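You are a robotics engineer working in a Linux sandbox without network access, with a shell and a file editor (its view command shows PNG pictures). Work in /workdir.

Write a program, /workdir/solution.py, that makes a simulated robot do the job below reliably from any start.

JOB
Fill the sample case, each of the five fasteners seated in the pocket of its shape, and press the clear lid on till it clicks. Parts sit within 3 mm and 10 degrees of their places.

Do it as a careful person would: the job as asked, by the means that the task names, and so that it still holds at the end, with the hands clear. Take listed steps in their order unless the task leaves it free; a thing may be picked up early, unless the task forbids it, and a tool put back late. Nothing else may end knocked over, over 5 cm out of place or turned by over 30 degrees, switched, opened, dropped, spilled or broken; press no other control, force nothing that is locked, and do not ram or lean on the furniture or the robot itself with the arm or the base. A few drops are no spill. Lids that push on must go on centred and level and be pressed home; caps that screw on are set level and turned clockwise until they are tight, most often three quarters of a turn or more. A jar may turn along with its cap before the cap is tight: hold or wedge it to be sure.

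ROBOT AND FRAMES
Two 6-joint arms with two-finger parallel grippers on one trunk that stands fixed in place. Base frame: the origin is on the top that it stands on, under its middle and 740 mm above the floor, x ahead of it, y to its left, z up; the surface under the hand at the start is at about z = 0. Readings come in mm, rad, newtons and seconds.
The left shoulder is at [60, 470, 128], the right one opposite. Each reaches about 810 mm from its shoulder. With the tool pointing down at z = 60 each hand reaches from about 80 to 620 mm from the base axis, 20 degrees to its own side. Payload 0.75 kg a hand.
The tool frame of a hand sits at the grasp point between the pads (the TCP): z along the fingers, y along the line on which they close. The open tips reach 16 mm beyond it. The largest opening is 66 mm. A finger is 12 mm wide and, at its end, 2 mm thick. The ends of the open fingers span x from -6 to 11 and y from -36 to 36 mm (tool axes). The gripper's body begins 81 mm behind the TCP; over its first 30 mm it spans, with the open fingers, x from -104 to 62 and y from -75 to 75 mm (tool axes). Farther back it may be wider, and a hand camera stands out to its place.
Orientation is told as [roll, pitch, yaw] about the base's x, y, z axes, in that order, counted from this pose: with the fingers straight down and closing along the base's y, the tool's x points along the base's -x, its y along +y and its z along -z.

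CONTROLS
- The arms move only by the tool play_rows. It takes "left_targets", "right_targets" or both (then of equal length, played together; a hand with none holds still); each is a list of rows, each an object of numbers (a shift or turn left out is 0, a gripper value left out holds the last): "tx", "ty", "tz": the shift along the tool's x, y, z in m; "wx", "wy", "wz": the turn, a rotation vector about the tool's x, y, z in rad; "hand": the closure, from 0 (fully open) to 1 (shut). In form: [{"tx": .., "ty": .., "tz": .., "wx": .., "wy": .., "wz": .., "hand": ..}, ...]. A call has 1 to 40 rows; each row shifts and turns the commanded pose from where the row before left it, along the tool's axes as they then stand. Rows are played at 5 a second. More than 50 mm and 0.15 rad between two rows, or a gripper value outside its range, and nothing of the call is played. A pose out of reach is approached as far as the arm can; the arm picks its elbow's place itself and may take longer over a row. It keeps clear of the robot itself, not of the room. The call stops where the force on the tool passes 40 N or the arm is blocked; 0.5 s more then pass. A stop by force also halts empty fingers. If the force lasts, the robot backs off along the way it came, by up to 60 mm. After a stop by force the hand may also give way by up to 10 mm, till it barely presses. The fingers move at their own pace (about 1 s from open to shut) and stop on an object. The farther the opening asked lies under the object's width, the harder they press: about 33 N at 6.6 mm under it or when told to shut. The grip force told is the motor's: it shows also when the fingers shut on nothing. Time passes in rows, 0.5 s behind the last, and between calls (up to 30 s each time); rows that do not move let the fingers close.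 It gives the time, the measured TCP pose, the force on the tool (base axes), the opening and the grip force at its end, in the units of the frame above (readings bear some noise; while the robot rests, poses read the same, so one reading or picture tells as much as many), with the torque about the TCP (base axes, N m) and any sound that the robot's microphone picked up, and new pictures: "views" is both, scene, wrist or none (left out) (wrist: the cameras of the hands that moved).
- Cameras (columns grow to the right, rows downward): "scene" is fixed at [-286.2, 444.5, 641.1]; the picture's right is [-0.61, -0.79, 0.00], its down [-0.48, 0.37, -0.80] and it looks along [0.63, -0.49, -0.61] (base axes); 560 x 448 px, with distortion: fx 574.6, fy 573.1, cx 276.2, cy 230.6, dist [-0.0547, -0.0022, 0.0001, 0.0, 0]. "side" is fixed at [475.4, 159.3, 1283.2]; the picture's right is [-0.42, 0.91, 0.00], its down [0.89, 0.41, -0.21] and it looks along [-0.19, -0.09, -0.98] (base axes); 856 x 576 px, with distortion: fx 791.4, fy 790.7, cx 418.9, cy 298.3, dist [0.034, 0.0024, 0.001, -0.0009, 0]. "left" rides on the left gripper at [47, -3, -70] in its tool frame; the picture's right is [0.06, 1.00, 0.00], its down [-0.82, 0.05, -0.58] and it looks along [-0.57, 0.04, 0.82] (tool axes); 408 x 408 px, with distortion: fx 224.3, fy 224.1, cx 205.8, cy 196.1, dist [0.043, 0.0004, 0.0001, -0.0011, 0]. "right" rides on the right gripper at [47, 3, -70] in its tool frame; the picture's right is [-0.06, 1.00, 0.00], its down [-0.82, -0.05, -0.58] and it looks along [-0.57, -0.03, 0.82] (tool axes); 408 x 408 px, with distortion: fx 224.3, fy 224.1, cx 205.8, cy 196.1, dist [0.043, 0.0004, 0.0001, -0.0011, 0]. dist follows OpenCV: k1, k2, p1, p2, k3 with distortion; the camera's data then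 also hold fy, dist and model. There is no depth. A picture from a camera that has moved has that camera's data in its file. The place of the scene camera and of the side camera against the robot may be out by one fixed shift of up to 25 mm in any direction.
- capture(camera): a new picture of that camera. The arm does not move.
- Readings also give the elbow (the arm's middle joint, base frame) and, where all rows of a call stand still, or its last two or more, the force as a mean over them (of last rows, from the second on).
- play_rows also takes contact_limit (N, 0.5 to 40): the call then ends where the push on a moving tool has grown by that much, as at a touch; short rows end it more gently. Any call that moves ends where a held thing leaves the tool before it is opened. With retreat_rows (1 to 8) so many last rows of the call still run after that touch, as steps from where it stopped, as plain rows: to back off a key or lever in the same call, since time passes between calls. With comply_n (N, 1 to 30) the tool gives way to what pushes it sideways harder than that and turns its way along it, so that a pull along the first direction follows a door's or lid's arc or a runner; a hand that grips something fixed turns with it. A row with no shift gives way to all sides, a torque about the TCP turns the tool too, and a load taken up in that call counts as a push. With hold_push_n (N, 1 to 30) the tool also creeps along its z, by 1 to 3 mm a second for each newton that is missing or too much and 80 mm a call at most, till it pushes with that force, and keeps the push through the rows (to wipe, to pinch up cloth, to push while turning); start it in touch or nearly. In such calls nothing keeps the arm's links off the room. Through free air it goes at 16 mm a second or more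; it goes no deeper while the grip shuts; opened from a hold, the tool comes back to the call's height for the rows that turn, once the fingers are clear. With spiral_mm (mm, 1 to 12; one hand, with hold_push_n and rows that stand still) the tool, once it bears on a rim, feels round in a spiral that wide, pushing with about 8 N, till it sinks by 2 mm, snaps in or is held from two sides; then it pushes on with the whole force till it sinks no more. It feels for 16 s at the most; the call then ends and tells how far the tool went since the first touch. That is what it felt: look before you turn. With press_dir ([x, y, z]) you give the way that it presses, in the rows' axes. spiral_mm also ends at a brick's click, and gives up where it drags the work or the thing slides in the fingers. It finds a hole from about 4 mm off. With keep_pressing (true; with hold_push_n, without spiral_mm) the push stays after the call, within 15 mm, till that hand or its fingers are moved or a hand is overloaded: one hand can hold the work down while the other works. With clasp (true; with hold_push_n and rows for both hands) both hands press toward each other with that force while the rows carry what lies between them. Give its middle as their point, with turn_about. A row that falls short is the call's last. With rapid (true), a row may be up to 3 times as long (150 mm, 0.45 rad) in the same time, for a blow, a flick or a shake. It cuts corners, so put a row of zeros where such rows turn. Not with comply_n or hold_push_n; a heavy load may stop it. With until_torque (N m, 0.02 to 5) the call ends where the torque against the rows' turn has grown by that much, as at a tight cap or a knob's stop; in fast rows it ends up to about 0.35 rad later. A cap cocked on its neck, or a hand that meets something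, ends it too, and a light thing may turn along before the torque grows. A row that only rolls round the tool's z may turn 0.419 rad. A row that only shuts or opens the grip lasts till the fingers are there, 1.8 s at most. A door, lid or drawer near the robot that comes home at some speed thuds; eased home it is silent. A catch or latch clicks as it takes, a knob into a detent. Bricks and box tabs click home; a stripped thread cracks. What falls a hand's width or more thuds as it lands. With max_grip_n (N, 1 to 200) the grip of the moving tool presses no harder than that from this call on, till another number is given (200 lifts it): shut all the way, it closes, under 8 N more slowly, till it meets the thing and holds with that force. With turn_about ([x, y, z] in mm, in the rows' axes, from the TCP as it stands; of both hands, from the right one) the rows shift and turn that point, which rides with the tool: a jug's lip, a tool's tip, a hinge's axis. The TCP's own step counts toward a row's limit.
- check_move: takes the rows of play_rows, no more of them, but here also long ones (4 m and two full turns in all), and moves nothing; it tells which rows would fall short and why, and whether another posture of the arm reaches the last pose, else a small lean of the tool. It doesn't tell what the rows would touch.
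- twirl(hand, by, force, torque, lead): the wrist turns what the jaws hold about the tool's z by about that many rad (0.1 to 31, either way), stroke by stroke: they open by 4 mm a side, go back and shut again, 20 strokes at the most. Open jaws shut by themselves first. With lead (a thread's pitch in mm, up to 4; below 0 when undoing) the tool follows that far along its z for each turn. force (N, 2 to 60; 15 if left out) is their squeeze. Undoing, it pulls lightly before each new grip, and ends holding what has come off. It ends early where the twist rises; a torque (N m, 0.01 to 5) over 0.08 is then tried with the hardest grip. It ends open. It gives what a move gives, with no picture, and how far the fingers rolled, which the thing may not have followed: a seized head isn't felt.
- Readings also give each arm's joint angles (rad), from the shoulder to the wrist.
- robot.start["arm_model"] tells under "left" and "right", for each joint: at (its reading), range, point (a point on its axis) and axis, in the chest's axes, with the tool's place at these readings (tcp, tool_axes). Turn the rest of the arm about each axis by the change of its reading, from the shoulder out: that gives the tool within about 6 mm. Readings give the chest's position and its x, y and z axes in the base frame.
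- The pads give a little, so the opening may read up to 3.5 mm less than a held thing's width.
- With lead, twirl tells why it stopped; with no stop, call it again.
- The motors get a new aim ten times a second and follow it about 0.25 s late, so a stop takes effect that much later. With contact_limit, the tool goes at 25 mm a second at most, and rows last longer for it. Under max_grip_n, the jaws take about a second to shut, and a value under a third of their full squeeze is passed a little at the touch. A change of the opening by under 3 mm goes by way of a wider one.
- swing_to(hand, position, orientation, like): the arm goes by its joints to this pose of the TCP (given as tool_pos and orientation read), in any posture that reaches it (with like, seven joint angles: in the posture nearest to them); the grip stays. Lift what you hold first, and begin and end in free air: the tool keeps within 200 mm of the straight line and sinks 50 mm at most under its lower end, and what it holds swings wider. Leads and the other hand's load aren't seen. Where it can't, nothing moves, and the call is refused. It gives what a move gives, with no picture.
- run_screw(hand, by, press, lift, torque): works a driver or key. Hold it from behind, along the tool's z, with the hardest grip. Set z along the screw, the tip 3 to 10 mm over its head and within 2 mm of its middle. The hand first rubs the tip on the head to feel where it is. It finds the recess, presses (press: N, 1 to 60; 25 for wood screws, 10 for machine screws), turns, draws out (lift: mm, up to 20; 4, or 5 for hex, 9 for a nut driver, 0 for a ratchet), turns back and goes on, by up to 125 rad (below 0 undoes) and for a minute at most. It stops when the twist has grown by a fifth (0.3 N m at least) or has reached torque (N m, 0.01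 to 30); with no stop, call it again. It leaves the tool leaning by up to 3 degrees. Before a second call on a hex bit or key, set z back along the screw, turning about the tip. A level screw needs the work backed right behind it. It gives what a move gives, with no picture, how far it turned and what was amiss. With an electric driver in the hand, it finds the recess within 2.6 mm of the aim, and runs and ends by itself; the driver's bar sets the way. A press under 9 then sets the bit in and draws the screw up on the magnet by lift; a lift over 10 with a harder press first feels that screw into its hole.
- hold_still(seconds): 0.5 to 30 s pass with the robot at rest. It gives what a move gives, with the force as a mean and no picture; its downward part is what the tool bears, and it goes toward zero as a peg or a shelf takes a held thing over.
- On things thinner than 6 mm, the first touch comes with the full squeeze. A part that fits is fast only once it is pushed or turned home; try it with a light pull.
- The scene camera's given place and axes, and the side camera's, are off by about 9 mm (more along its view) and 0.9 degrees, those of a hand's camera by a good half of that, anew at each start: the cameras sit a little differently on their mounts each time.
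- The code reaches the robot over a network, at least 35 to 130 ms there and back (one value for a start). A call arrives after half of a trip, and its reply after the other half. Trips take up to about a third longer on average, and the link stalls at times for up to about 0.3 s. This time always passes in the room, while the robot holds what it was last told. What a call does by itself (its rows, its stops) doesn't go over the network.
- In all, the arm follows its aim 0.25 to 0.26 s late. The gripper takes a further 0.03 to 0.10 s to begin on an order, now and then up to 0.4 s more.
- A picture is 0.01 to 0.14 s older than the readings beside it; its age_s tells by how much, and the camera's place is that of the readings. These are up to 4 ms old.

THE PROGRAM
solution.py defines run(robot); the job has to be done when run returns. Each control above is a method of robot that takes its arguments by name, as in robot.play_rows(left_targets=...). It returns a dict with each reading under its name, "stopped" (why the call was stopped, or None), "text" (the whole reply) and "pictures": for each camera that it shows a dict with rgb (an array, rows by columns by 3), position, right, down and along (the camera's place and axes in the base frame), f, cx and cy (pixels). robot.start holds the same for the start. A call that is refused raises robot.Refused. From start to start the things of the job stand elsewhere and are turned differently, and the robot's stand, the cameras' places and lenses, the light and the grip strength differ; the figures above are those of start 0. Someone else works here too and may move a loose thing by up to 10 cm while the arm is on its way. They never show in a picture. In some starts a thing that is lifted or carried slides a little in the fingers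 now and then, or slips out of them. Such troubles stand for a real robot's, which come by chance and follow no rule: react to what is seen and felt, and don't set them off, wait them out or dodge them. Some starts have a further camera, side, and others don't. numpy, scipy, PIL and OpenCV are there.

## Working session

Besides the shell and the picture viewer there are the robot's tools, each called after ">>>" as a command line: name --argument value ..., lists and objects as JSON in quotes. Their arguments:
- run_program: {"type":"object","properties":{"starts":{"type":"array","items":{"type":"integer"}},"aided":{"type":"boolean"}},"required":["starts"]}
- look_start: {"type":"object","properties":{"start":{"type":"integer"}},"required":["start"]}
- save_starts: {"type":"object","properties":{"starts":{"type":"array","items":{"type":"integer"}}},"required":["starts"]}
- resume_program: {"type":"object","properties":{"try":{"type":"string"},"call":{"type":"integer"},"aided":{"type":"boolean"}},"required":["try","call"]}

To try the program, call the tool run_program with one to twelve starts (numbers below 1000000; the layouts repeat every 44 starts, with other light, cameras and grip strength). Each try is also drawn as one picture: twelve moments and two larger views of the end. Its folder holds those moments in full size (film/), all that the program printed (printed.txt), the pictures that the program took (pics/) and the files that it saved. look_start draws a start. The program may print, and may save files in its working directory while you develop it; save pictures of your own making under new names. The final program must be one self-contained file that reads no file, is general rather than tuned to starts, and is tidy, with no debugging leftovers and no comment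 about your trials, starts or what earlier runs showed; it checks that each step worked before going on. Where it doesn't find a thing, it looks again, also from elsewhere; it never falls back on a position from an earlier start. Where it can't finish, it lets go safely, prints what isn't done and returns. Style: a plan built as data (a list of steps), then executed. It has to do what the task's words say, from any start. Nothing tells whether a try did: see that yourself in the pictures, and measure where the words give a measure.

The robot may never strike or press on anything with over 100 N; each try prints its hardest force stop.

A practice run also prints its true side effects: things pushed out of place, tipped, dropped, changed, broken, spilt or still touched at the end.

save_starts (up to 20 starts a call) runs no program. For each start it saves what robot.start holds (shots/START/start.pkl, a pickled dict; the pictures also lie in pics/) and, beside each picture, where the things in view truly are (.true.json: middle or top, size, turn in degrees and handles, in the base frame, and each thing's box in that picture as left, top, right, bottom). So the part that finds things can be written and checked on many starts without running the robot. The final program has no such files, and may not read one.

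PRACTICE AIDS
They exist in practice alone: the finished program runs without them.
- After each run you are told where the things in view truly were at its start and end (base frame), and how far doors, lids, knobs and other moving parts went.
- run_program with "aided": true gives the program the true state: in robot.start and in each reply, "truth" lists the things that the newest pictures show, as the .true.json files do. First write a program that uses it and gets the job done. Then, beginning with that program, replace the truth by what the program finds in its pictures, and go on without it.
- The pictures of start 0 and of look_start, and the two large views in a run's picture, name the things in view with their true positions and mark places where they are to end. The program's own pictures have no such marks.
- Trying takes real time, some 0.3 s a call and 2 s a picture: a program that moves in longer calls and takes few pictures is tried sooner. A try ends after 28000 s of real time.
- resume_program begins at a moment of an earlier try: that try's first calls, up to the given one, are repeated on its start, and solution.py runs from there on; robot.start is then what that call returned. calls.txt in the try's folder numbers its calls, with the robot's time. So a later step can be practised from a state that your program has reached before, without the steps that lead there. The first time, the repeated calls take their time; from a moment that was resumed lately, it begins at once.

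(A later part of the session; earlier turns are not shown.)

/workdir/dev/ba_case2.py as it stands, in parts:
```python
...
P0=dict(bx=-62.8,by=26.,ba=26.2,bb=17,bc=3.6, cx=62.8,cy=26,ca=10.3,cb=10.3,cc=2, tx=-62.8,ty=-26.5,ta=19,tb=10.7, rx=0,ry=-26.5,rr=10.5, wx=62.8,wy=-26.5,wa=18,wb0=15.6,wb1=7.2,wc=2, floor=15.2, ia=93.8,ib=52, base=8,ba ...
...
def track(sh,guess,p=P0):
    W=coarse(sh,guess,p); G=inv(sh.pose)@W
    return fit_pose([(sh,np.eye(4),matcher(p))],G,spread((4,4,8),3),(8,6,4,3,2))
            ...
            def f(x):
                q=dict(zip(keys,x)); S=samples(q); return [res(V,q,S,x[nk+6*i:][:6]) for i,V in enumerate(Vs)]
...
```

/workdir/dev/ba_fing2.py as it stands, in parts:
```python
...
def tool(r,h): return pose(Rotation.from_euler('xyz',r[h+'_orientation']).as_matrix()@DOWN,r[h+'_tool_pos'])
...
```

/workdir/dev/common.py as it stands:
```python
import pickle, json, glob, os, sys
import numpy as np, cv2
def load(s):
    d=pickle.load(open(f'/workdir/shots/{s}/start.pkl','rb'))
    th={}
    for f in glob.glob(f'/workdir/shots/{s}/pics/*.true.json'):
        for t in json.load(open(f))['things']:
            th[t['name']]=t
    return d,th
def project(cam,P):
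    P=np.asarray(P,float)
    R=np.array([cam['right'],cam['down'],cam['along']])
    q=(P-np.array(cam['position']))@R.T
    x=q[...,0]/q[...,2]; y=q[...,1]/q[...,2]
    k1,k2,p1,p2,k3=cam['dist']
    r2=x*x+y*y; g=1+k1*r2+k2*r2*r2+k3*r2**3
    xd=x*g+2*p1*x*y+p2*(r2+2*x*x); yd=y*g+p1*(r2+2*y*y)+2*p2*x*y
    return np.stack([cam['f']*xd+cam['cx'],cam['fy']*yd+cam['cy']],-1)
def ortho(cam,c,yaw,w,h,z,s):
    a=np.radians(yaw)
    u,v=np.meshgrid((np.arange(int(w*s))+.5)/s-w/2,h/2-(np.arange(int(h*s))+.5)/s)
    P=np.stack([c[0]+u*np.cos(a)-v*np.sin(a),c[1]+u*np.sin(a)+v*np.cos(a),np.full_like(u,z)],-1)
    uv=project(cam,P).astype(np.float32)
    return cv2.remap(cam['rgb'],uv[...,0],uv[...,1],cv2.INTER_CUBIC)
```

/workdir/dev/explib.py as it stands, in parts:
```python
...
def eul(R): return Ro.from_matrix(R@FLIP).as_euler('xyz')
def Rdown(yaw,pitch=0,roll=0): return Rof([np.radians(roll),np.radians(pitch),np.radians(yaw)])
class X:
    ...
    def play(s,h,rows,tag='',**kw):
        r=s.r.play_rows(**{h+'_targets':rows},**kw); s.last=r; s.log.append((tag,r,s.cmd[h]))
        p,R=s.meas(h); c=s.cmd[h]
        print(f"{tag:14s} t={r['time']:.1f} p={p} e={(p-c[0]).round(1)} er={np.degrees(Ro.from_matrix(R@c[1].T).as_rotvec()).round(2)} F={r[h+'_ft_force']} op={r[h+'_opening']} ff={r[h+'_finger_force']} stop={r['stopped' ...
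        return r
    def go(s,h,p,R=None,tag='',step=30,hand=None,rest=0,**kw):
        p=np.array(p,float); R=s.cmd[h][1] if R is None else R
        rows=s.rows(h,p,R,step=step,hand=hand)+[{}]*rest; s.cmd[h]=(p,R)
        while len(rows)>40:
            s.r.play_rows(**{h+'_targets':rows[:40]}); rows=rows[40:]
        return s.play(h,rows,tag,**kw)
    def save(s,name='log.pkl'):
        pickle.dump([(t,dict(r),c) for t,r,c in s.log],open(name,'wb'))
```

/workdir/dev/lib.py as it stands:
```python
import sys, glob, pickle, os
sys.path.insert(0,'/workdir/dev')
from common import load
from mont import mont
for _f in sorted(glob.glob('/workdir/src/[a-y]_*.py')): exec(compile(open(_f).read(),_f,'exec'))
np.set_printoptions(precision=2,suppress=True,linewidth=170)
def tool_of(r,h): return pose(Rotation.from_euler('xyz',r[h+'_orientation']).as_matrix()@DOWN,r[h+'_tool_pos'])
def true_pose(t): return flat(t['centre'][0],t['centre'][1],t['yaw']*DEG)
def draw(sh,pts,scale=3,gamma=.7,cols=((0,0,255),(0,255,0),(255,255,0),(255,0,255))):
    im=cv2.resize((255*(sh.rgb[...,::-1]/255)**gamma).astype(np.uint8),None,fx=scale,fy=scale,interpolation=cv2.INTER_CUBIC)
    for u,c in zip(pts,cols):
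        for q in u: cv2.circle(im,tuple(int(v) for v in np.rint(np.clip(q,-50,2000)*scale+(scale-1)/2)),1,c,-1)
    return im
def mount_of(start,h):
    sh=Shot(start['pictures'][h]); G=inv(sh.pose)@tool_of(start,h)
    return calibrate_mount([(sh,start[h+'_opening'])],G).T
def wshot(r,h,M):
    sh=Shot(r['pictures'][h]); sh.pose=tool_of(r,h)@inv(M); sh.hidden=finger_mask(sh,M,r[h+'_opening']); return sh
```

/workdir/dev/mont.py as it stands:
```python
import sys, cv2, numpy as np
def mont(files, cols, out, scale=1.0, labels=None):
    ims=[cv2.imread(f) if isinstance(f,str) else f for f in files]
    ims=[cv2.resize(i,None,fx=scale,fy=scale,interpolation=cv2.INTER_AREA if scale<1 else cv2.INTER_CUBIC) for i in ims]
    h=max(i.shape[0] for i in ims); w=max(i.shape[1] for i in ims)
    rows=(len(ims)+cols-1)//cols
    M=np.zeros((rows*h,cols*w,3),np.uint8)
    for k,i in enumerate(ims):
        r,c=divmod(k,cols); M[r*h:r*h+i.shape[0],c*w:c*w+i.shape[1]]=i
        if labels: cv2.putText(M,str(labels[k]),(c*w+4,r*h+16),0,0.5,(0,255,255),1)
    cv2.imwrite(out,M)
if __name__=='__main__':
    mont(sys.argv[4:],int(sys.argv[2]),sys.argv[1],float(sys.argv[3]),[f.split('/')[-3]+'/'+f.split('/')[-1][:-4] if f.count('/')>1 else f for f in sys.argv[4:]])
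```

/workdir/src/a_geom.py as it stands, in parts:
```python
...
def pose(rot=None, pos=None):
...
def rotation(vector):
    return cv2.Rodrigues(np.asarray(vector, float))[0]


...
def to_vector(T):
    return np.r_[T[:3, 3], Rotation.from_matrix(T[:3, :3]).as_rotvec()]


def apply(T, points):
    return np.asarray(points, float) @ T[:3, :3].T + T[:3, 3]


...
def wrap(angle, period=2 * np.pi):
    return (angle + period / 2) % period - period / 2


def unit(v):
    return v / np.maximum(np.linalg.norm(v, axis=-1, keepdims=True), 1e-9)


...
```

View /workdir/view/c.png

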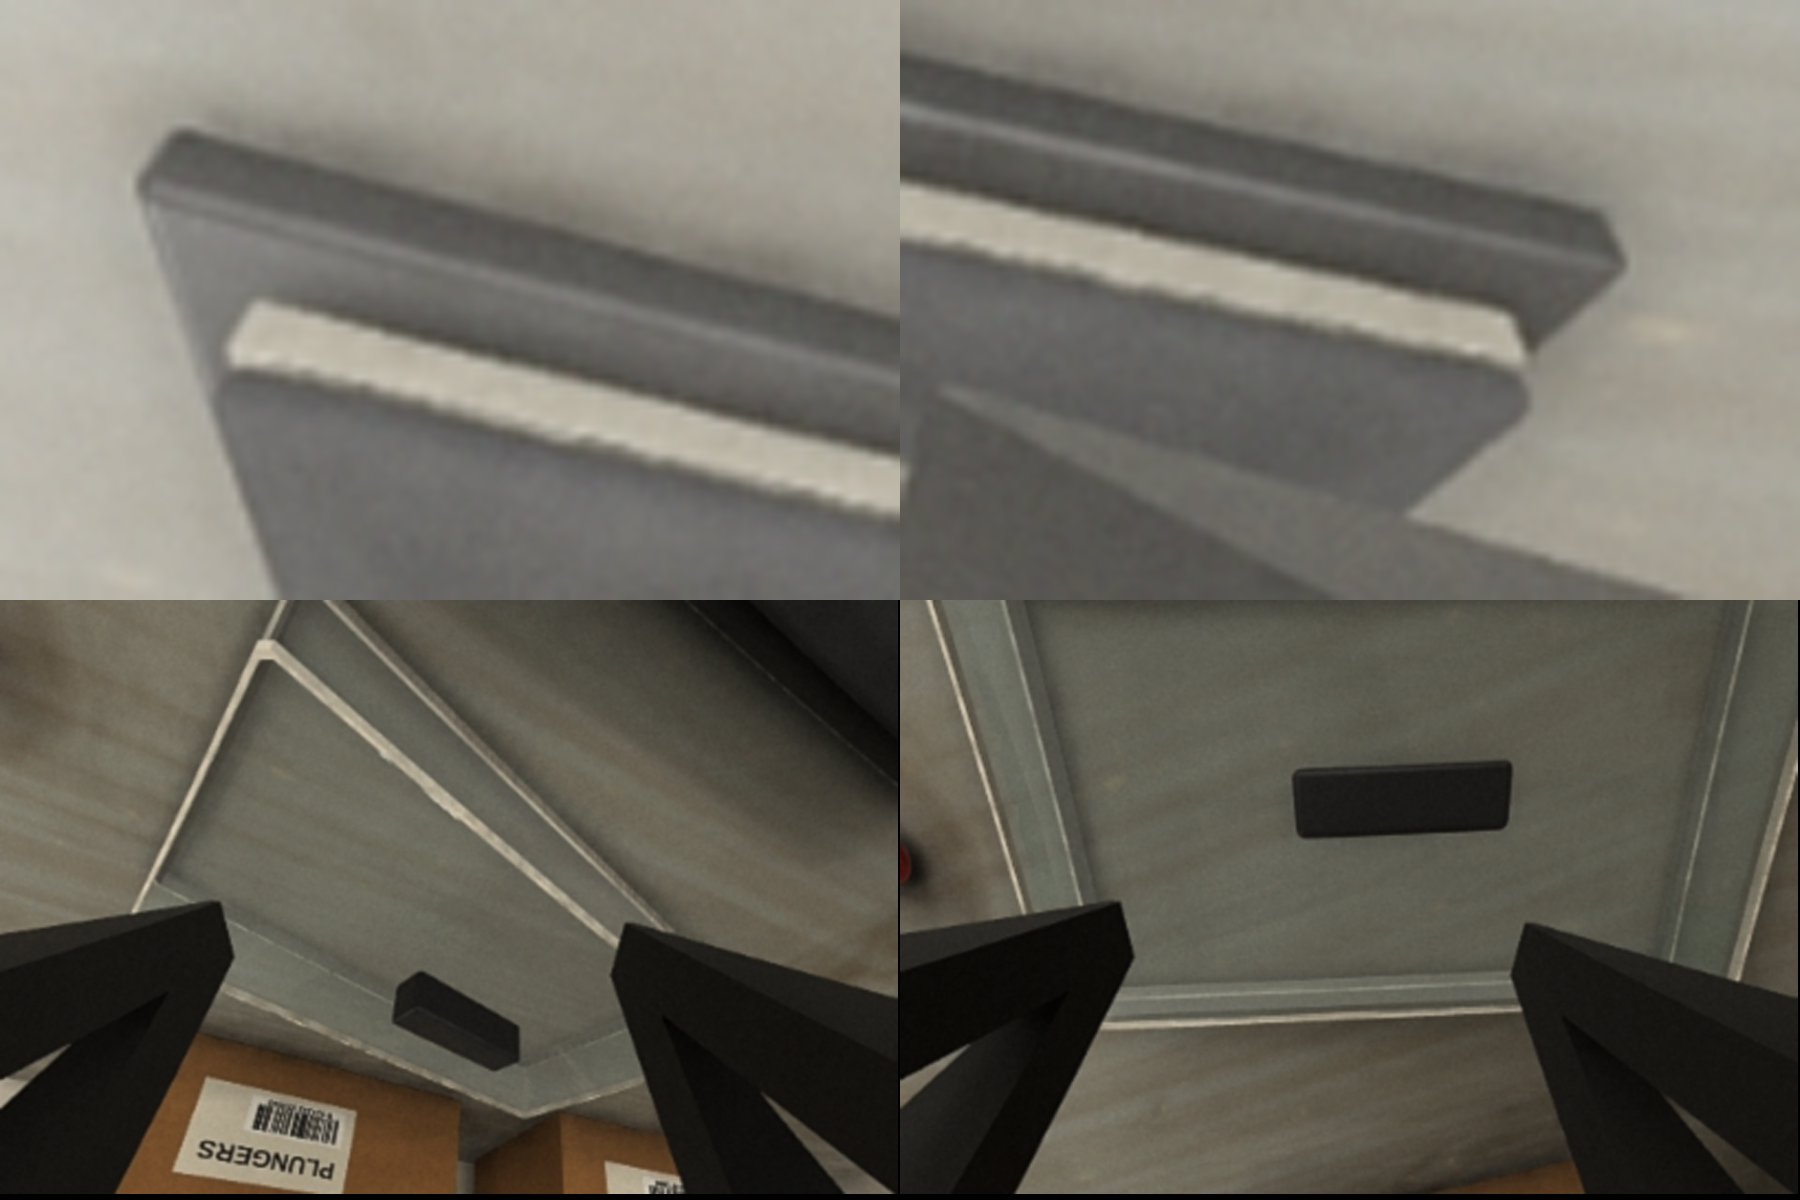

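```bash
cd /workdir; cat > src/g_kin.py <<'E'
# ---------------------------------------------------------------- the arms' kinematics

JOINTS = [0, 1, 3, 4, 5, 6]


def tool_reading(reply, hand):
    return pose(Rotation.from_euler("xyz", reply[hand + "_orientation"]).as_matrix() @ DOWN, reply[hand + "_tool_pos"])


class Chain:
    """Waist, shoulder, elbow and a wrist whose three axes meet, laid out with all joints at zero."""

    def __init__(self, start, hand):
        model = start["arm_model"][hand]
        self.limits = np.array(model["range"])[JOINTS]
        self.axes = unit(np.array(model["axis"])[JOINTS])
        self.points = np.array(model["point"])[JOINTS] + np.subtract(start[hand + "_tool_pos"], model["tcp"])
        self.tool = tool_reading(start, hand)
        frames = self.frames(-np.array(model["at"])[JOINTS])
        self.axes = np.array([f[:3, :3] @ a for f, a in zip(frames, self.axes)])
        self.points = np.array([apply(f, p) for f, p in zip(frames, self.points)])
        self.tool = frames[-1] @ self.tool
        self.shoulder = self.points[1]
        self.wrist_in_tool = apply(inv(self.tool), self.points[4])

    def frames(self, q):
        out, T = [], np.eye(4)
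        for axis, point, angle in zip(self.axes, self.points, q):
            rot = rotation(axis * angle)
            T = T @ pose(rot, point - rot @ point)
            out.append(T)
        return out

    def forward(self, q):
        return self.frames(q)[-1] @ self.tool

    def jacobian(self, q):
        """The tool's shift and turn (base axes) for a turn of each joint."""
        frames = self.frames(q)
        axes = np.array([f[:3, :3] @ a for f, a in zip(frames, self.axes)])
        points = np.array([apply(f, p) for f, p in zip(frames, self.points)])
        return np.r_[np.cross(axes, (frames[-1] @ self.tool)[:3, 3] - points).T, axes.T]

    def inverse(self, T):
        """The joints for a tool pose, elbow up and wrist bent down; None where the arm is too short."""
        upper, fore = self.points[2] - self.shoulder, self.points[4] - self.points[2]
        reach = apply(T, self.wrist_in_tool) - self.shoulder
        a, b, c = np.linalg.norm([upper, fore, reach], axis=1)
        if not abs(a - b) + 1 < c < a + b - 0.01:
            return None
        rise = np.arcsin(reach[2] / c)
        upper_rise = rise + np.arccos((a * a + c * c - b * b) / (2 * a * c))
        fore_rise = rise - np.arccos((b * b + c * c - a * a) / (2 * b * c))
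        ahead = np.cross(self.axes[1], (0, 0, 1))
        q = np.zeros(6)
        q[0] = self.axes[0, 2] * wrap(np.arctan2(reach[1], reach[0]) - np.arctan2(ahead[1], ahead[0]))
        q[1] = np.arctan2(upper[2], upper @ ahead) - upper_rise
        q[2] = wrap(np.arctan2(fore[2], fore @ ahead) - fore_rise - q[1])
        basis = np.array([self.axes[3], self.axes[4], np.cross(self.axes[3], self.axes[4])])
        m = basis @ self.frames(q[:3])[-1][:3, :3].T @ T[:3, :3] @ self.tool[:3, :3].T @ basis.T
        q[3] = np.arctan2(m[1, 0], -m[2, 0])
        q[4] = np.arccos(np.clip(m[0, 0], -1, 1))
        q[5] = np.arctan2(m[0, 1], m[0, 2]) * np.sign(self.axes[5] @ self.axes[3])
        return q


E
cat > dev/t7.py <<'E'
from lib import *
np.set_printoptions(precision=1,suppress=True,linewidth=170)
for run in ('005_start0','006_start39'):
    L=pickle.load(open(f'runs/{run}/log.pkl','rb'))
    for h in HANDS:
        C=Chain(L[0][1],h); E=[];Q=[]
        for tag,r,c in L:
            q=np.array(r[h+'_joint angles'])[JOINTS]; T=tool_of(r,h)
            E.append(to_vector(inv(C.forward(q))@T)*[1,1,1,1e3,1e3,1e3]); Q.append((C.inverse(T)-q)*1e3)
        print(run,h,np.abs(E).max(0),np.mean(Q,0),np.abs(Q).max(0))
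print(np.round(C.points,1),np.round(C.axes,3).tolist(),C.wrist_in_tool)
L=pickle.load(open(f'runs/005_start0/log.pkl','rb')); C=Chain(L[0][1],'left')
for tag,r,c in L[5:75:2]:
    q=C.inverse(tool_of(r,'left')); qc=C.inverse(pose(c[1],c[0]))
    print(tag.ljust(8),(q*1e3),(q-qc)*1e3)
L=pickle.load(open(f'runs/006_start39/log.pkl','rb')); C=Chain(L[0][1],'left')
for tag,r,c in L[2:36]:
    q=C.inverse(tool_of(r,'left')); qc=C.inverse(pose(c[1],c[0]))
    print(tag[-6:].ljust(8),(qc*1e3).round().astype(int),(q-qc)*1e3)
E
python3 dev/t7.py
```

```text
005_start0 left [0.8 0.8 0.9 3.  3.4 2.7] [ 0.2 -0.1  0.8 -1.4 -0.1  0.8] [1.5 1.8 3.  2.7 3.6 3. ]
005_start0 right [0.4 0.4 0.6 2.2 1.6 2.1] [-0.6  0.4  0.3  0.7 -0.8 -1.3] [2.3 1.9 2.2 1.7 2.3 3. ]
006_start39 left [0.7 0.8 0.7 2.5 2.6 2.9] [ 0.3 -0.1 -0.1  0.1  0.1  0.1] [2.5 2.2 3.5 2.  3.2 6.1]
006_start39 right [0.4 0.4 0.5 2.1 2.3 1.7] [ 0.4  0.2  0.7 -0.6 -0.7  0.3] [1.7 1.2 1.9 2.3 2.2 3.1]
[[  60.2 -470.1   80.1]
 [  60.2 -470.1  128.1]
 [ 119.7 -470.1  428.2]
 [ 119.7 -470.1  628.2]
 [ 119.8 -470.2  728.2]
 [ 119.8 -470.1  832.9]] [[0.0, 0.0, 1.0], [-0.0, 1.0, -0.0], [-0.0, 1.0, -0.0], [-0.0, -0.0, 1.0], [-0.0, 1.0, 0.0], [-0.0, -0.0, 1.0]] [  -0.1   -0.1 -199.7]
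case_a   [1057.9  268.3 1438.6   -8.1 1426.8  862.6] [  2.7  -4.8 -11.4  -7.9   6.9  -0.2]
case_c   [ 866.8  637.8 1086.5  206.5 1691.6  669.5] [ -0.9  -5.2   0.4 -10.1   3.7  -1.1]
case_e   [ 918.1  366.1 1522.5   -4.2 1273.7 -842. ] [ 4.9 14.7  7.9 -2.8 -1.5  7.6]
case_g   [ 959.9  372.9 1538.8   -3.4 1230.6  -16.4] [-0.8 -4.7  2.9 -2.1  1.8  0.2]
ax0 2    [ 959.7  374.3 1535.5   -3.4 1232.5  -16.6] [ 2.6 -6.9  5.3 -2.1  1.6  3.7]
ax0 4    [ 955.7  378.3 1532.7   -3.4 1231.3  -22.6] [ 2.2 -6.6  8.4 -2.1 -1.8  1.3]
ax0 6    [ 953.8  383.1 1524.4   -3.4 1234.8  -24.5] [ 3.9 -5.5  6.  -2.1 -0.5  3. ]
ax0 8    [ 950.5  387.9 1516.4   -3.4 1238.   -27.8] [ 4.2 -4.4  3.9 -2.1  0.5  3.3]
ax0 6    [ 950.5  388.2 1515.5   -3.4 1238.6  -27.9] [ 0.6 -0.4 -2.9 -2.1  3.2 -0.3]
ax0 4    [ 951.2  388.1 1516.2   -3.4 1238.1  -24.2] [-2.4  3.1 -8.2 -2.1  5.  -0.3]
ax0 2    [ 952.9  387.6 1522.2   -3.5 1237.6  -23.4] [-4.2  6.4 -8.  -2.2  6.6 -3.1]
ax0 0    [ 957.7  388.  1526.2   -3.6 1237.2  -17.6] [-3.1 10.4 -9.8 -2.3  8.4 -1. ]
ax0 -2   [ 959.5  387.6 1533.9   -3.6 1233.8  -15.8] [-5.  13.6 -7.7 -2.3  7.1 -2.8]
ax0 0    [ 961.6  386.2 1536.2   -3.6 1231.   -13.7] [ 0.8  8.6  0.3 -2.3  2.2  2.9]
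ax1 2    [ 960.2  385.4 1537.4   -3.6 1229.5  -17.1] [ 1.9 13.  -6.7 -2.3  3.7  2.1]
ax1 4    [ 958.7  384.7 1546.    -3.8 1227.6  -19.5] [ 3.  17.4 -6.2 -2.5  4.8  2.2]
ax1 6    [ 954.4  384.8 1547.3   -3.8 1226.2  -23.8] [  1.4  22.6 -13.1  -2.5   6.4   0.6]
ax1 8    [ 951.4  376.8 1560.    -3.9 1223.4  -26.7] [ 1.  19.8 -8.3 -2.7  6.5  0.2]
ax1 6    [ 951.2  375.1 1562.1   -3.9 1221.1  -26.9] [-1.8 12.9  1.7 -2.6  1.3 -2.5]
ax1 4    [ 951.5  374.6 1561.8   -3.8 1221.   -24.7] [-4.2  7.3  9.5 -2.5 -1.9 -2.9]
ax1 2    [ 956.1  374.1 1551.8   -5.7 1223.4  -20.4] [-2.1  1.7  7.7 -4.4 -2.4 -1.2]
ax1 0    [ 955.3  375.6 1544.9   -4.6 1226.9  -20.6] [-5.5 -2.   8.9 -3.3 -2.  -4. ]
ax1 -2   [ 959.3  374.9 1539.6   -5.5 1227.9  -15.3] [-4.  -7.9 11.9 -4.3 -4.  -1.2]
ax1 0    [ 963.   377.  1536.3   -5.5 1229.1  -11.6] [ 2.3 -0.7  0.4 -4.2  0.3  5.1]
ax2 2    [ 962.7  377.2 1535.6   -4.5 1232.6  -11.3] [ 1.9  1.8  3.2 -3.2 -2.   5.3]
ax2 4    [ 962.6  378.7 1531.8   -4.6 1240.9  -13.4] [ 1.8  5.5  3.  -3.3  0.5  3.3]
ax2 6    [ 962.9  378.1 1531.6   -5.7 1244.6  -13.8] [ 2.1  7.1  6.4 -4.4 -1.6  2.9]
ax2 8    [ 963.   376.6 1531.6   -5.7 1248.1  -12.7] [ 2.2  7.7 10.1 -4.4 -3.8  4. ]
ax2 6    [ 962.9  376.9 1529.3   -5.7 1250.1  -12.8] [ 2.1  5.9  4.1 -4.4  3.9  3.8]
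ax2 4    [ 962.3  375.2 1532.    -4.5 1242.1  -13.6] [ 1.6  2.   3.1 -3.3  1.8  3. ]
ax2 2    [ 962.2  376.  1530.8   -4.5 1240.6  -13.8] [ 1.4  0.6 -1.6 -3.2  6.   2.9]
ax2 0    [ 962.1  376.1 1531.    -4.5 1235.3  -13.9] [ 1.3 -1.5 -5.  -3.2  6.5  2.8]
ax2 -2   [ 962.1  376.8 1532.    -5.5 1230.6  -14.5] [ 1.4 -3.1 -7.4 -4.2  7.5  2.1]
ax2 0    [ 962.1  377.1 1532.5   -5.5 1229.7  -14.5] [ 1.4 -0.5 -3.4 -4.2  0.9  2.1]
hand0.25 [ 835.  -168.7 2025.2   -1.8 1281.1  137. ] [ 1.9 -3.2  4.7 -0.7 -6.4  2.2]
over     [1268  382 1406    0 1355   -1] [ 1.9 -3.7  7.2 -7.1  5.6 11.7]
r|-135   [ 1252   474  1507    -1  1160 -2374] [ 0.1 -3.  -1.9 -9.2  0.6  8.1]
er|-90   [ 1249   453  1543    -1  1146 -1591] [  3.1  18.  -12.  -12.4   7.8  -1.6]
er|-45   [1257  435 1573    0 1134 -797] [-1.1 26.2 -9.6 -9.7  7.3  0.9]
pper|0   [1273  430 1580    0 1132    3] [ -2.1  23.4  -4.2 -13.1   6.    6.7]
per|45   [1286  443 1560    1 1139  801] [ -0.9  10.4   4.3 -13.7   2.5   3.7]
per|90   [1288  464 1523    1 1154 1589] [ -1.7   1.    6.6 -11.9  -0.4   2.7]
er|135   [1280  483 1493    0 1166 2366] [  0.1   0.9   7.  -10.7  -0.8   0.4]
r|top1   [1164  663 1189  165 1496  650] [ 1.5  4.6 -5.9 -8.1  7.8  6.9]
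r|top2   [1272  738 1053    1 1613    3] [-2.3  5.3 -6.6 -5.8  8.6  7.4]
er|low   [1274  227 2029   -3  537    7] [ -5.4  20.7 -13.  -20.1  13.4  13.3]
over     [1268  382 1406    0 1355   -1] [  0.1  -4.4  15.1 -10.3  -8.7  -0.3]
over     [ 773  505 1206    0 1431   -1] [ 0.6  3.1  0.6 -5.   3.3  2.8]
r|-135   [  757   581  1308    -1  1252 -2372] [  4.1   0.6 -11.   -5.2   8.3  10.4]
er|-90   [  754   557  1350    -1  1234 -1590] [  5.4  24.2 -13.8  -3.5   8.5   3.9]
er|-45   [ 762  538 1384    0 1220 -797] [ -3.8  29.5 -13.9  -5.6   9.1  -0.8]
pper|0   [ 777  533 1392    0 1217    3] [-3.5 24.9 -7.9 -5.3  6.  -2.2]
per|45   [ 789  547 1369    1 1227  800] [-3.6 10.6  1.4 -3.5  4.3 -1.4]
per|90   [ 791  570 1327    1 1244 1588] [-0.6 -0.5  1.1 -5.2  3.5  3.8]
er|135   [ 783  591 1292    0 1259 2365] [ 2.5  0.2  0.5 -3.7  2.8 -2. ]
r|top1   [ 675  804  917  166 1625  678] [ 2.1 -5.2 10.3 -4.9 -3.3  6.9]
r|top2   [ 776  911  715    1 1778    3] [  0.4   4.4 -10.8  -4.8   8.7   7.6]
er|low   [ 778  310 1882   -3  601    6] [  0.6  14.4 -14.1  -7.    4.9   0.3]
over     [ 773  505 1206    0 1431   -1] [ 6.  -3.   7.3 -7.1 -2.3  7.5]
over     [1067 -424 2357    0 1210   -1] [ -1.3  19.2  -9.3  -7.5 -16.9   4.4]
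r|-135   [ 1031  -260  2496    -1   905 -2392] [  6.1  -1.7  -8.7 -11.4   5.2  12. ]
er|-90   [ 1024  -284  2518    -1   908 -1614] [  6.7   2.2  -7.1 -16.3   0.6  19.4]
er|-45   [1043 -306 2537    0  911 -811] [  2.4   2.2  -7.9 -15.1   3.4   8.9]
pper|0   [1077 -310 2541    0  912    9] [  4.8   4.5  -6.1 -15.2  -0.2  13.1]
per|45   [1106 -296 2528    1  909  822] [  6.2  -2.6   4.2 -12.3   1.7  16.3]
per|90   [1110 -271 2506    1  906 1613] [  4.8  -7.    7.  -11.2   4.5   8.8]
er|135   [1091 -251 2488    0  904 2379] [  5.7   1.5   0.6 -12.4   2.4   7.1]
r|top1   [ 868  -68 2311  160 1123  499] [ 8.4 -8.1  3.  -4.5 -0.7 16.2]
r|top2   [1074  -20 2254    2 1170    5] [-0.1 -5.3  4.6 -8.4 -1.  11.8]
```

```bash
cd /workdir; cat > dev/e3.py <<'E'
def run(robot):
    x=X(robot); h='left'; C=Chain(robot.start,h)
    T={t['name']:t for t in robot.start['truth']}
    x.go('right',[250,-330,230],Rdown(0),'park')
    c=np.array(T['sample case']['centre']); c[2]=21; yaw=T['sample case']['yaw']+90
    R=Rdown(yaw-20); p=c-R@(np.array([47,-3,-70.])+np.array([-0.25,0.04,0.96])*150)
    x.go(h,p,R,'base',views='wrist',rest=2)
    print(robot.check_move(left_targets=[{'tx':0.01},{'tx':-0.5}])['text'])
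    r=robot.swing_to(hand=h,position=[float(v) for v in p],orientation=[float(v) for v in eul(R)]); print(r['text'][:300])
    x.play(h,[{}],'swing',views='wrist')
    q0=C.inverse(pose(R,p))
    def goq(q,tag,**kw):
        Tq=C.forward(q); return x.go(h,Tq[:3,3],Tq[:3,:3],tag,**kw)
    amp=np.array([12,30,24,24,18,12])*1e-3
    seq=[2,4,6,5,4,3,2,1,0,-1,-2,-3,-4,-5,-6,-5,-4,-3,-2,-1,0,1,2,3,4,5,6,0]
    for js in ((0,1),(2,3),(4,5)):
        m=np.zeros(6); m[list(js)]=1
        for k in seq: goq(q0+amp*m*k/6,f'j{js[0]} {k}',views='wrist')
    d=np.array([4,14,10,8,6,4])*1e-3
    rng=np.random.default_rng(0)
    for trial,(hold,n,top) in enumerate([(1,16,2.),(1,16,2.),(1,16,2.),(2,14,1.5),(2,14,1.5),(2,14,1.5),(1,30,2),(1,30,2),(1,30,2)]):
        goq(q0+rng.choice([-1,1],6)*amp*1.5,'away'); goq(q0,'back',views='wrist')
        rows=[]
        for k,a in enumerate(list(np.linspace(top,.4,n))+[0]):
            Tq=C.forward(q0+d*a*(-1)**k); rows+=x.rows(h,Tq[:3,3],Tq[:3,:3],step=50)+[{}]*(hold-1); x.cmd[h]=(Tq[:3,3],Tq[:3,:3])
        x.play(h,rows,f'dither{hold}_{n}',views='wrist')
    x.save()
E
cat src/a_geom.py src/g_kin.py dev/explib.py dev/e3.py > solution.py
```

```text
(no output)
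```

>>> run_program --starts '[7]' --aided true

```text
start 7: the program ran to its end; ended at 141 s after 116 calls; force stops 0; side effects: none; picture: runs/007_start7/film.png
truly, at the start (base frame, mm): sample case middle [275.0, 130.0, 11.0], turned -102.0 degrees; two-hole stopper middle [433.0, -80.0, 7.0], turned 77.0 degrees; ball stopper middle [265.0, -78.0, 11.0], turned 135.0 degrees; wheel stopper middle [390.0, 269.0, 7.0], turned -112.0 degrees; strap buckle middle [99.0, -57.0, 7.0], turned -7.0 degrees; cube stopper middle [147.0, 170.0, 11.0], turned 19.0 degrees; case lid middle [507.0, 177.0, 25.0], turned 90.0 degrees; scrap tray middle [335.0, -280.0, 13.0], turned -90.0 degrees; stock carton middle [655.0, 150.0, 50.0], turned -93.0 degrees
truly, at the end (base frame, mm): sample case middle [310.0, 92.0, 11.0], turned -101.0 degrees; two-hole stopper middle [433.0, -80.0, 7.0], turned 77.0 degrees; ball stopper middle [265.0, -78.0, 11.0], turned 135.0 degrees; wheel stopper middle [390.0, 269.0, 7.0], turned -112.0 degrees; strap buckle middle [99.0, -57.0, 7.0], turned -7.0 degrees; cube stopper middle [147.0, 170.0, 11.0], turned 19.0 degrees; case lid middle [507.0, 177.0, 25.0], turned 90.0 degrees; scrap tray middle [335.0, -280.0, 13.0], turned -90.0 degrees; dispenser foot middle [325.0, -480.0, 49.0], turned -90.0 degrees; stock carton middle [655.0, 150.0, 50.0], turned -93.0 degrees; spool middle [305.0, -650.0, 29.0], turned -90.0 degrees; leaflet middle [604.0, -480.0, 133.0], turned -90.0 degrees
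6] op=66.0 ff=0.1 stop=None
dither1_16     t=90.0 p=[279.1 125.4  86.2] e=[-2.3  3.  -8.8] er=[1.41 0.74 0.07] F=[1.9, -1.2, -0.6] op=66.0 ff=0.0 stop=None
away           t=90.8 p=[270.1 114.9  81.6] e=[-1.4  3.5 -4.9] er=[0.89 0.25 0.26] F=[-3.3, 6.3, -1.1] op=66.0 ff=0.1 stop=None
back           t=91.5 p=[279.1 122.3  82.8] e=[ -2.3  -0.1 -12.2] er=[ 1.53  1.14 -0.1 ] F=[4.9, -7.9, -1.0] op=66.0 ff=0.1 stop=None
dither2_14     t=98.1 p=[279.9 123.9  86.7] e=[-1.5  1.5 -8.3] er=[0.99 0.6  0.19] F=[3.1, -3.9, 0.1] op=66.0 ff=0.0 stop=None
away           t=99.1 p=[281.2 144.8  66. ] e=[-1.6 -1.2 -1.8] er=[-0.21  0.37 -0.01] F=[0.0, -0.4, 1.6] op=66.0 ff=0.1 stop=None
back           t=100.1 p=[278.5 128.3  79.4] e=[ -2.9   5.9 -15.6] er=[2.35 1.51 0.4 ] F=[0.8, -1.0, -4.6] op=66.0 ff=0.1 stop=None
dither2_14     t=106.7 p=[279.7 124.4  87.7] e=[-1.7  2.  -7.3] er=[1.02 0.65 0.19] F=[1.2, -1.5, -1.2] op=66.0 ff=0.1 stop=None
away           t=107.6 p=[277.4 105.6 108.7] e=[ -1.    5.  -16.2] er=[2.65 1.27 0.15] F=[1.5, -1.7, -3.6] op=66.0 ff=0.0 stop=None
back           t=108.6 p=[280.5 122.4  94. ] e=[-0.9 -0.  -1. ] er=[0.22 0.13 0.08] F=[0.0, -0.9, 1.2] op=66.0 ff=0.0 stop=None
dither2_14     t=115.2 p=[280.8 124.4  87.1] e=[-0.6  2.  -7.9] er=[1.07 0.62 0.3 ] F=[1.8, -1.9, -0.9] op=66.0 ff=0.0 stop=None
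away           t=116.3 p=[298.4 119.3 108.6] e=[ -4.1   3.3 -16.3] er=[ 1.99  1.48 -0.05] F=[0.4, -2.2, -3.1] op=66.0 ff=0.1 stop=None
back           t=117.3 p=[281.9 123.   92.9] e=[ 0.5  0.6 -2.1] er=[ 0.09 -0.19  0.19] F=[0.9, -1.1, 2.6] op=66.0 ff=0.1 stop=None
dither1_30     t=124.1 p=[279.5 124.1  87.6] e=[-1.9  1.7 -7.4] er=[1.07 0.62 0.02] F=[1.0, -2.1, 0.2] op=66.0 ff=0.0 stop=None
away           t=124.9 p=[283.1 120.  109.9] e=[ -2.3   2.4 -14.2] er=[ 2.12  1.08 -0.42] F=[0.8, -1.6, -4.5] op=66.0 ff=0.0 stop=None
back           t=125.7 p=[281.7 123.7  94.9] e=[ 0.3  1.3 -0.1] er=[0.12 0.4  0.65] F=[0.9, 0.4, 2.4] op=66.0 ff=0.1 stop=None
dither1_30     t=132.4 p=[280.1 124.   87.9] e=[-1.3  1.6 -7.1] er=[1.08 0.54 0.19] F=[1.7, -3.4, 0.7] op=66.0 ff=0.0 stop=None
away           t=133.4 p=[287.4 136.4  66.9] e=[-1.3 -0.5  0. ] er=[ 0.3   0.08 -0.16] F=[1.0, -0.4, 3.1] op=66.0 ff=0.0 stop=None
back           t=134.4 p=[279.2 127.1  81.2] e=[ -2.2   4.7 -13.8] er=[2.24 1.1  0.28] F=[1.2, -0.6, -4.2] op=66.0 ff=0.1 stop=None
dither1_30     t=141.2 p=[280.2 124.5  86.7] e=[-1.2  2.1 -8.3] er=[1.22 0.66 0.42] F=[0.0, 0.0, -2.2] op=66.0 ff=0.0 stop=None
```

```bash
cd /workdir; head -22 runs/007_start7/printed.txt | cut -c1-400; cat > dev/t8.py <<'E'
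from ba_case2 import *
P1=dict(P0); P1.update({'bx': -63.19, 'by': 26.36, 'ba': 26.21, 'bb': 17.0, 'bc': 3.59, 'cx': 63.36, 'cy': 26.3, 'ca': 10.4, 'cb': 10.3, 'cc': 2.11, 'tx': -63.18, 'ty': -26.82, 'ta': 18.97, 'tb': 10.88, 'rx': 0.13, 'ry': -26.69, 'rr': 10.53, 'wx': 63.28, 'wy': -26.74, 'wa': 17.97, 'wb0': 15.78, 'wb1': 7.15, 'wc': 2.3, 'floor': 16.1, 'ia': 94.63, 'ib': 52.63, 'base': 10,'ba2':100,'bb2':58.6,'band':10,'banda':94.6,'bandb':52.7})
if __name__=='__main__':
  np.set_printoptions(precision=1,suppress=True,linewidth=170)
  L=pickle.load(open('runs/007_start7/log.pkl','rb')); M=mount_of(L[0][1],'left'); C=Chain(L[0][1],'left'); out=[]
  for tag,r,c in L[2:]:
    if not r.get('pictures'): continue
    t=[t for t in r['truth'] if t['name']=='sample case'][0]
    sh=wshot(r,'left',M); W=true_pose(t); f=track(sh,W,P1)
    true=W@inv(f.T)@M; read=tool_of(r,'left'); q=C.inverse(read); qc=C.inverse(pose(c[1],c[0]))
    out.append((tag,t['centre'],qc,q,true,read,f.share))
  pickle.dump(out,open('dev/hyst.pkl','wb'))
  print({tuple(o[1]) for o in out},[o[0] for o in out if o[1]!=out[-1][1]])
  import matplotlib; matplotlib.use('Agg'); import matplotlib.pyplot as plt
E
python3 dev/t8.py 2>&1 | tail -3
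```

```text
park           t=2.6 p=[ 253.6 -328.2  229.1] e=[ 3.6  1.8 -0.9] er=[ 0.51 -0.4  -0.23] F=[3.6, 2.7, 1.9] op=66.0 ff=0.1 stop=None
base           t=5.2 p=[283.7 121.   98.8] e=[ 2.2 -1.4  3.8] er=[-0.31 -0.28  0.2 ] F=[1.4, -0.2, 3.8] op=66.0 ff=0.0 stop=None
left hand would fall short: row 2 (row 2: the arm is stretched; short by 307.0 mm and 0.0 rad; no clear posture reaches the last pose from here)
time: 6.0
left_tool_pos: [281.9, 123.6, 93.6]
left_orientation: [0.004, 0.002, -0.555]
left_ft_force: [0.1, -1.0, 2.4]
left_wrist_torque: [0.1, 0.08, 0.0]
left_opening: 66.0
left_finger_force: 0.0
left_joint angles: [1.002, 0.255, 0.0, 1.693, -0.002, 1.199, 0.447]
left_elbow: [132.1, 358.0, 403.3]
r
swing          t=6.8 p=[281.4 124.   92.4] e=[-0.1  1.6 -2.6] er=[0.32 0.07 0.2 ] F=[0.4, -0.7, 2.7] op=66.0 ff=0.0 stop=None
j0 2           t=7.6 p=[279.8 123.3  88.2] e=[-0.1  1.5 -2.7] er=[0.38 0.1  0.13] F=[-0.6, 0.1, 3.4] op=66.0 ff=0.1 stop=None
j0 4           t=8.3 p=[278.6 123.5  84.2] e=[ 0.3  2.2 -2.6] er=[0.32 0.13 0.13] F=[0.9, -0.9, 3.4] op=66.0 ff=0.0 stop=None
j0 6           t=9.1 p=[276.6 123.2  79.7] e=[-0.   2.4 -3. ] er=[0.37 0.03 0.29] F=[0.3, -0.4, 3.1] op=66.0 ff=0.1 stop=None
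j0 5           t=9.9 p=[276.6 123.3  79.6] e=[-0.9  2.3 -5.1] er=[0.61 0.18 0.18] F=[-1.1, 1.3, 1.1] op=66.0 ff=0.1 stop=None
j0 4           t=10.7 p=[276.  124.4  79.6] e=[-2.3  3.1 -7.2] er=[1.09 0.59 0.06] F=[-2.2, 4.0, -1.4] op=66.0 ff=0.0 stop=None
j0 3           t=11.4 p=[275.9 124.3  79.7] e=[-3.2  2.8 -9.1] er=[ 1.39  0.84 -0.11] F=[-2.4, 3.2, -2.0] op=66.0 ff=0.1 stop=None
j0 2           t=12.2 p=[276.2 124.1  80.2] e=[ -3.7   2.3 -10.7] er=[ 1.64  0.79 -0.29] F=[2.0, -2.0, -1.5] op=66.0 ff=0.0 stop=None
j0 1           t=13.0 p=[278.2 124.7  80.6] e=[ -2.5   2.6 -12.3] er=[ 1.7   0.99 -0.11] F=[3.1, -4.7, -1.6] op=66.0 ff=0.1 stop=None
    import matplotlib; matplotlib.use('Agg'); import matplotlib.pyplot as plt
    ^^^^^^^^^^^^^^^^^
ModuleNotFoundError: No module named 'matplotlib'
```

```bash
cd /workdir; cat > dev/t9.py <<'E'
from lib import *
np.set_printoptions(precision=1,suppress=True,linewidth=170,sign=' ',floatmode='fixed')
out=pickle.load(open('dev/hyst.pkl','rb'))
print({tuple(o[1]) for o in out},[o[0] for o in out if o[1]!=out[-1][1]])
qc0=out[1][2]; az=np.arctan2(out[1][5][1,3]-470,out[1][5][0,3]-60); Rz=rotation((0,0,az))
ref=np.mean([Rz.T@(o[4][:3,3]-o[5][:3,3]) for o in out[2:]],0); print(ref)
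def f(v): return ' '.join(f'{x:5.1f}' for x in v)
for i,(tag,cen,qc,q,true,read,share) in enumerate(out):
    if tag[0]=='j' and i%2: continue
    print(tag.ljust(10),'|q',f((q-qc0)*1e3),'|true-read r,t,z',f(Rz.T@(true[:3,3]-read[:3,3])-ref),'|',f(Rz.T@to_vector(true@inv(read))[3:]/DEG))
E
python3 dev/t9.py
```

```text
{(310.0, 92.0, 11.0), (275.0, 130.0, 11.0)} ['base']
[-0.7  1.9  2.0]
base       |q  -2.1  -1.5 -11.4  -1.3   5.7   1.9 |true-read r,t,z   1.2   0.5   1.3 |   2.5   0.4  -1.7
swing      |q  -1.0   2.2   6.1  -2.0  -2.9   3.2 |true-read r,t,z   0.3  -0.1  -0.3 |   2.6  -0.0  -1.5
j0 2       |q   3.3  13.4   4.7  -2.2  -1.5   2.6 |true-read r,t,z   0.2   0.3   0.2 |   2.5  -0.1  -1.5
j0 6       |q  10.4  31.1   9.3  -3.0  -4.6   4.7 |true-read r,t,z   0.2   0.5  -0.1 |   2.4   0.1  -1.6
j0 4       |q   9.3  30.7  10.3  -1.2   0.6   2.9 |true-read r,t,z   0.5   0.0  -0.1 |   2.6   0.1  -1.6
j0 2       |q  10.3  31.0   7.7  -3.7   2.8   2.9 |true-read r,t,z   0.2   0.1  -0.2 |   2.4   0.2  -1.5
j0 0       |q   4.3  31.2   7.0  -0.8   4.2   2.7 |true-read r,t,z   0.2   0.0  -0.1 |   2.6   0.1  -1.6
j0 -2      |q  -2.2  18.6   7.1   2.2   2.0  -4.7 |true-read r,t,z   0.4  -0.2  -0.4 |   2.7   0.1  -1.6
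j0 -4      |q  -6.6   9.2   6.3   1.9   4.7  -2.9 |true-read r,t,z   0.3  -0.5  -1.0 |   2.6   0.1  -1.6
j0 -6      |q  -9.6  -2.4   6.5   2.3   2.7   0.1 |true-read r,t,z  -1.8   0.9   0.9 |   1.8  -0.6  -2.5
j0 -4      |q  -9.1  -3.8   6.3  -0.5   1.1   1.6 |true-read r,t,z  -1.4   0.7   0.3 |   2.0  -0.6  -2.4
j0 -2      |q  -7.5  -3.4   5.8  -2.9   1.2   2.0 |true-read r,t,z  -0.8   0.4  -0.1 |   2.2  -0.5  -2.1
j0 0       |q  -2.0   6.3   7.0  -1.3   0.6  -0.1 |true-read r,t,z  -1.1   1.4   1.5 |   1.8  -0.7  -2.4
j0 2       |q   1.4  13.9   5.4   1.9   0.9  -2.8 |true-read r,t,z   0.4   0.0  -0.1 |   2.6  -0.1  -1.6
j0 4       |q   5.1  26.7   4.9   0.2   3.7  -0.7 |true-read r,t,z   0.3   0.1  -0.1 |   2.6  -0.1  -1.5
j0 6       |q   8.9  36.6   5.7  -0.2  -3.4   2.2 |true-read r,t,z   0.9   0.3   1.7 |   2.5  -0.3  -1.6
j2 2       |q   0.9  29.0   8.0   6.4  -1.1  -3.2 |true-read r,t,z  -0.8   1.0   1.3 |   1.6  -0.5  -2.6
j2 6       |q   0.6  29.0  21.0  19.5   3.4   1.4 |true-read r,t,z   0.8  -1.1   0.6 |   1.8  -0.7  -2.9
j2 4       |q   0.9  25.9  24.6  17.6  -0.6   0.5 |true-read r,t,z   0.2   0.0  -0.5 |   2.5   0.1  -1.5
j2 2       |q   0.3  25.0  19.9   9.9   1.8   2.7 |true-read r,t,z  -1.7   1.0   1.1 |   1.5  -0.4  -2.7
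j2 0       |q   0.3  23.5  12.3   1.8   0.0   2.9 |true-read r,t,z   0.3  -0.2  -0.6 |   2.6   0.1  -1.6
j2 -2      |q   0.5  24.8  -0.7  -7.7   4.8   4.7 |true-read r,t,z  -1.2   0.7   1.1 |   1.7  -0.5  -2.5
j2 -4      |q   0.8  23.8  -6.8 -16.8   3.8   3.4 |true-read r,t,z   0.2  -0.0  -0.4 |   2.5   0.1  -1.5
j2 -6      |q   0.1  23.6 -14.7 -23.4   5.9   2.1 |true-read r,t,z  -0.8  -0.2   0.4 |   2.4  -0.6  -2.2
j2 -4      |q   0.8  22.8 -13.6 -23.3  -1.1   3.9 |true-read r,t,z  -1.0   0.1   0.4 |   2.2  -0.6  -2.3
j2 -2      |q   1.2  21.9  -2.6 -10.0  -1.6   3.3 |true-read r,t,z   0.7   0.2  -0.1 |   2.6   0.1  -1.5
j2 0       |q   0.6  21.9  10.5  -1.0  -6.5   1.3 |true-read r,t,z   0.5   0.0  -0.1 |   2.6   0.0  -1.6
j2 2       |q   0.7  22.2   9.9   7.1   2.4   1.4 |true-read r,t,z   0.3   0.2  -0.3 |   2.7  -0.1  -1.6
j2 4       |q   1.0  21.1  16.1  11.9   1.9   0.8 |true-read r,t,z   0.2  -0.2  -0.3 |   2.6   0.1  -1.5
j2 6       |q   0.7  20.2  25.9  24.4   0.8  -0.2 |true-read r,t,z   0.2   0.2  -0.5 |   2.7   0.1  -1.6
j4 2       |q   0.8  19.5  12.8   4.7  -0.0   0.4 |true-read r,t,z   0.5   0.0  -0.4 |   2.7   0.1  -1.6
j4 6       |q   1.1  18.7  11.7   1.6  11.2  10.7 |true-read r,t,z   0.5  -0.0  -0.4 |   2.7   0.1  -1.5
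j4 4       |q   0.9  19.2   9.9   1.5  12.5  10.6 |true-read r,t,z   0.5  -0.1  -0.3 |   2.6   0.1  -1.5
j4 2       |q   1.8  18.7   9.1  -1.0   9.3   7.4 |true-read r,t,z  -0.1   0.1  -0.4 |   2.6   0.2  -1.5
j4 0       |q   0.6  18.4   8.7   2.4   5.2   4.0 |true-read r,t,z   0.4  -0.1  -0.5 |   2.7   0.1  -1.5
j4 -2      |q  -0.1  19.5   6.9   2.8   0.1  -0.8 |true-read r,t,z   0.3  -0.2  -0.3 |   2.6  -0.0  -1.6
j4 -4      |q  -0.3  19.0   6.6   1.7  -0.9  -6.5 |true-read r,t,z   0.2  -0.3  -0.4 |   2.7   0.0  -1.6
j4 -6      |q   1.4  18.1   7.0   0.5  -7.6  -7.4 |true-read r,t,z   0.4   0.1  -0.4 |   2.5   0.0  -1.6
j4 -4      |q   0.8  18.3   6.0  -0.5  -8.6  -7.6 |true-read r,t,z   0.4  -0.2  -0.4 |   2.6   0.1  -1.5
j4 -2      |q   0.3  17.4   7.3   1.5  -9.9  -6.8 |true-read r,t,z   0.4  -0.3  -0.4 |   2.6   0.1  -1.6
j4 0       |q   1.2  16.8   7.9  -1.8  -5.1   3.3 |true-read r,t,z   0.5  -0.2  -0.4 |   2.6   0.0  -1.5
j4 2       |q   1.7  17.3   6.6  -1.9   4.7   5.8 |true-read r,t,z   0.3  -0.0  -0.5 |   2.6   0.0  -1.6
j4 4       |q   1.1  17.3   6.8  -0.0  14.8   7.4 |true-read r,t,z   0.3   0.1  -0.3 |   2.7   0.0  -1.5
j4 6       |q   1.4  16.5   7.6  -0.9  13.0  10.0 |true-read r,t,z   0.2   0.0  -0.3 |   2.6   0.1  -1.6
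back       |q  -0.0  25.2  18.8  -3.9  -7.0  -4.3 |true-read r,t,z  -1.5  -0.3  -2.6 |   1.9   0.2  -3.1
dither1_16 |q   2.0  20.2  10.2  -2.3  -2.7   6.2 |true-read r,t,z   0.5  -0.1  -0.1 |   2.6   0.1  -1.6
back       |q  -1.7   2.3   2.0   3.7   2.9   3.4 |true-read r,t,z   1.0   0.0   2.5 |   2.4  -0.4  -1.1
dither1_16 |q  -0.9  14.3   8.8  -0.0   0.2  -1.5 |true-read r,t,z  -1.3   1.2   1.0 |   1.8  -0.5  -2.5
back       |q   4.6  27.6  10.7   1.4   3.3   7.3 |true-read r,t,z  -2.9   0.3  -1.1 |   1.4   0.3  -2.6
dither1_16 |q   2.1  16.2   7.9  -2.4   3.6   4.3 |true-read r,t,z   0.1   0.0  -0.4 |   2.6  -0.0  -1.5
back       |q   3.8  31.8  -3.1   2.7   4.5   1.1 |true-read r,t,z  -0.3  -2.0  -0.8 |   2.0   0.2  -2.4
dither2_14 |q   1.4  16.1   6.1  -0.3  -2.1   5.0 |true-read r,t,z   0.5  -0.0  -0.3 |   2.6   0.0  -1.5
back       |q  -1.7  29.5  13.1   0.2   6.1   5.2 |true-read r,t,z  -3.1   2.1  -0.4 |   1.8  -0.1  -2.7
dither2_14 |q   1.0  13.8   6.0   0.1   1.3   4.3 |true-read r,t,z   0.5  -0.3  -0.4 |   2.6   0.0  -1.6
back       |q   2.0   2.4   0.1  -0.1   2.0   3.6 |true-read r,t,z   1.1  -1.8   1.0 |   2.5  -0.4  -1.6
dither2_14 |q  -0.9  16.6   3.9  -0.8   0.9   4.9 |true-read r,t,z   0.3  -0.2  -0.2 |   2.6   0.1  -1.5
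back       |q   0.1   1.4   5.4  -3.8  -7.4   5.0 |true-read r,t,z   1.3   0.7   0.8 |   2.8  -0.2  -1.5
dither1_30 |q   2.2  14.6   5.1  -0.9   1.8   3.0 |true-read r,t,z   0.4  -0.0  -0.4 |   2.6   0.1  -1.6
back       |q  -4.5   0.5  -0.4   5.2   5.3   5.1 |true-read r,t,z   0.2   0.3   2.4 |   2.3  -0.5  -1.7
dither1_30 |q   1.8  15.2   3.1  -2.2   2.7   6.0 |true-read r,t,z   0.4  -0.2  -0.3 |   2.6  -0.0  -1.5
back       |q   0.8  28.0   8.7  -4.9   6.7   7.7 |true-read r,t,z   0.7   0.1  -1.0 |   1.8  -0.3  -2.6
dither1_30 |q   0.7  17.5   4.1  -1.7   2.6   8.7 |true-read r,t,z   0.2   0.1  -0.3 |   2.7  -0.0  -1.6
```

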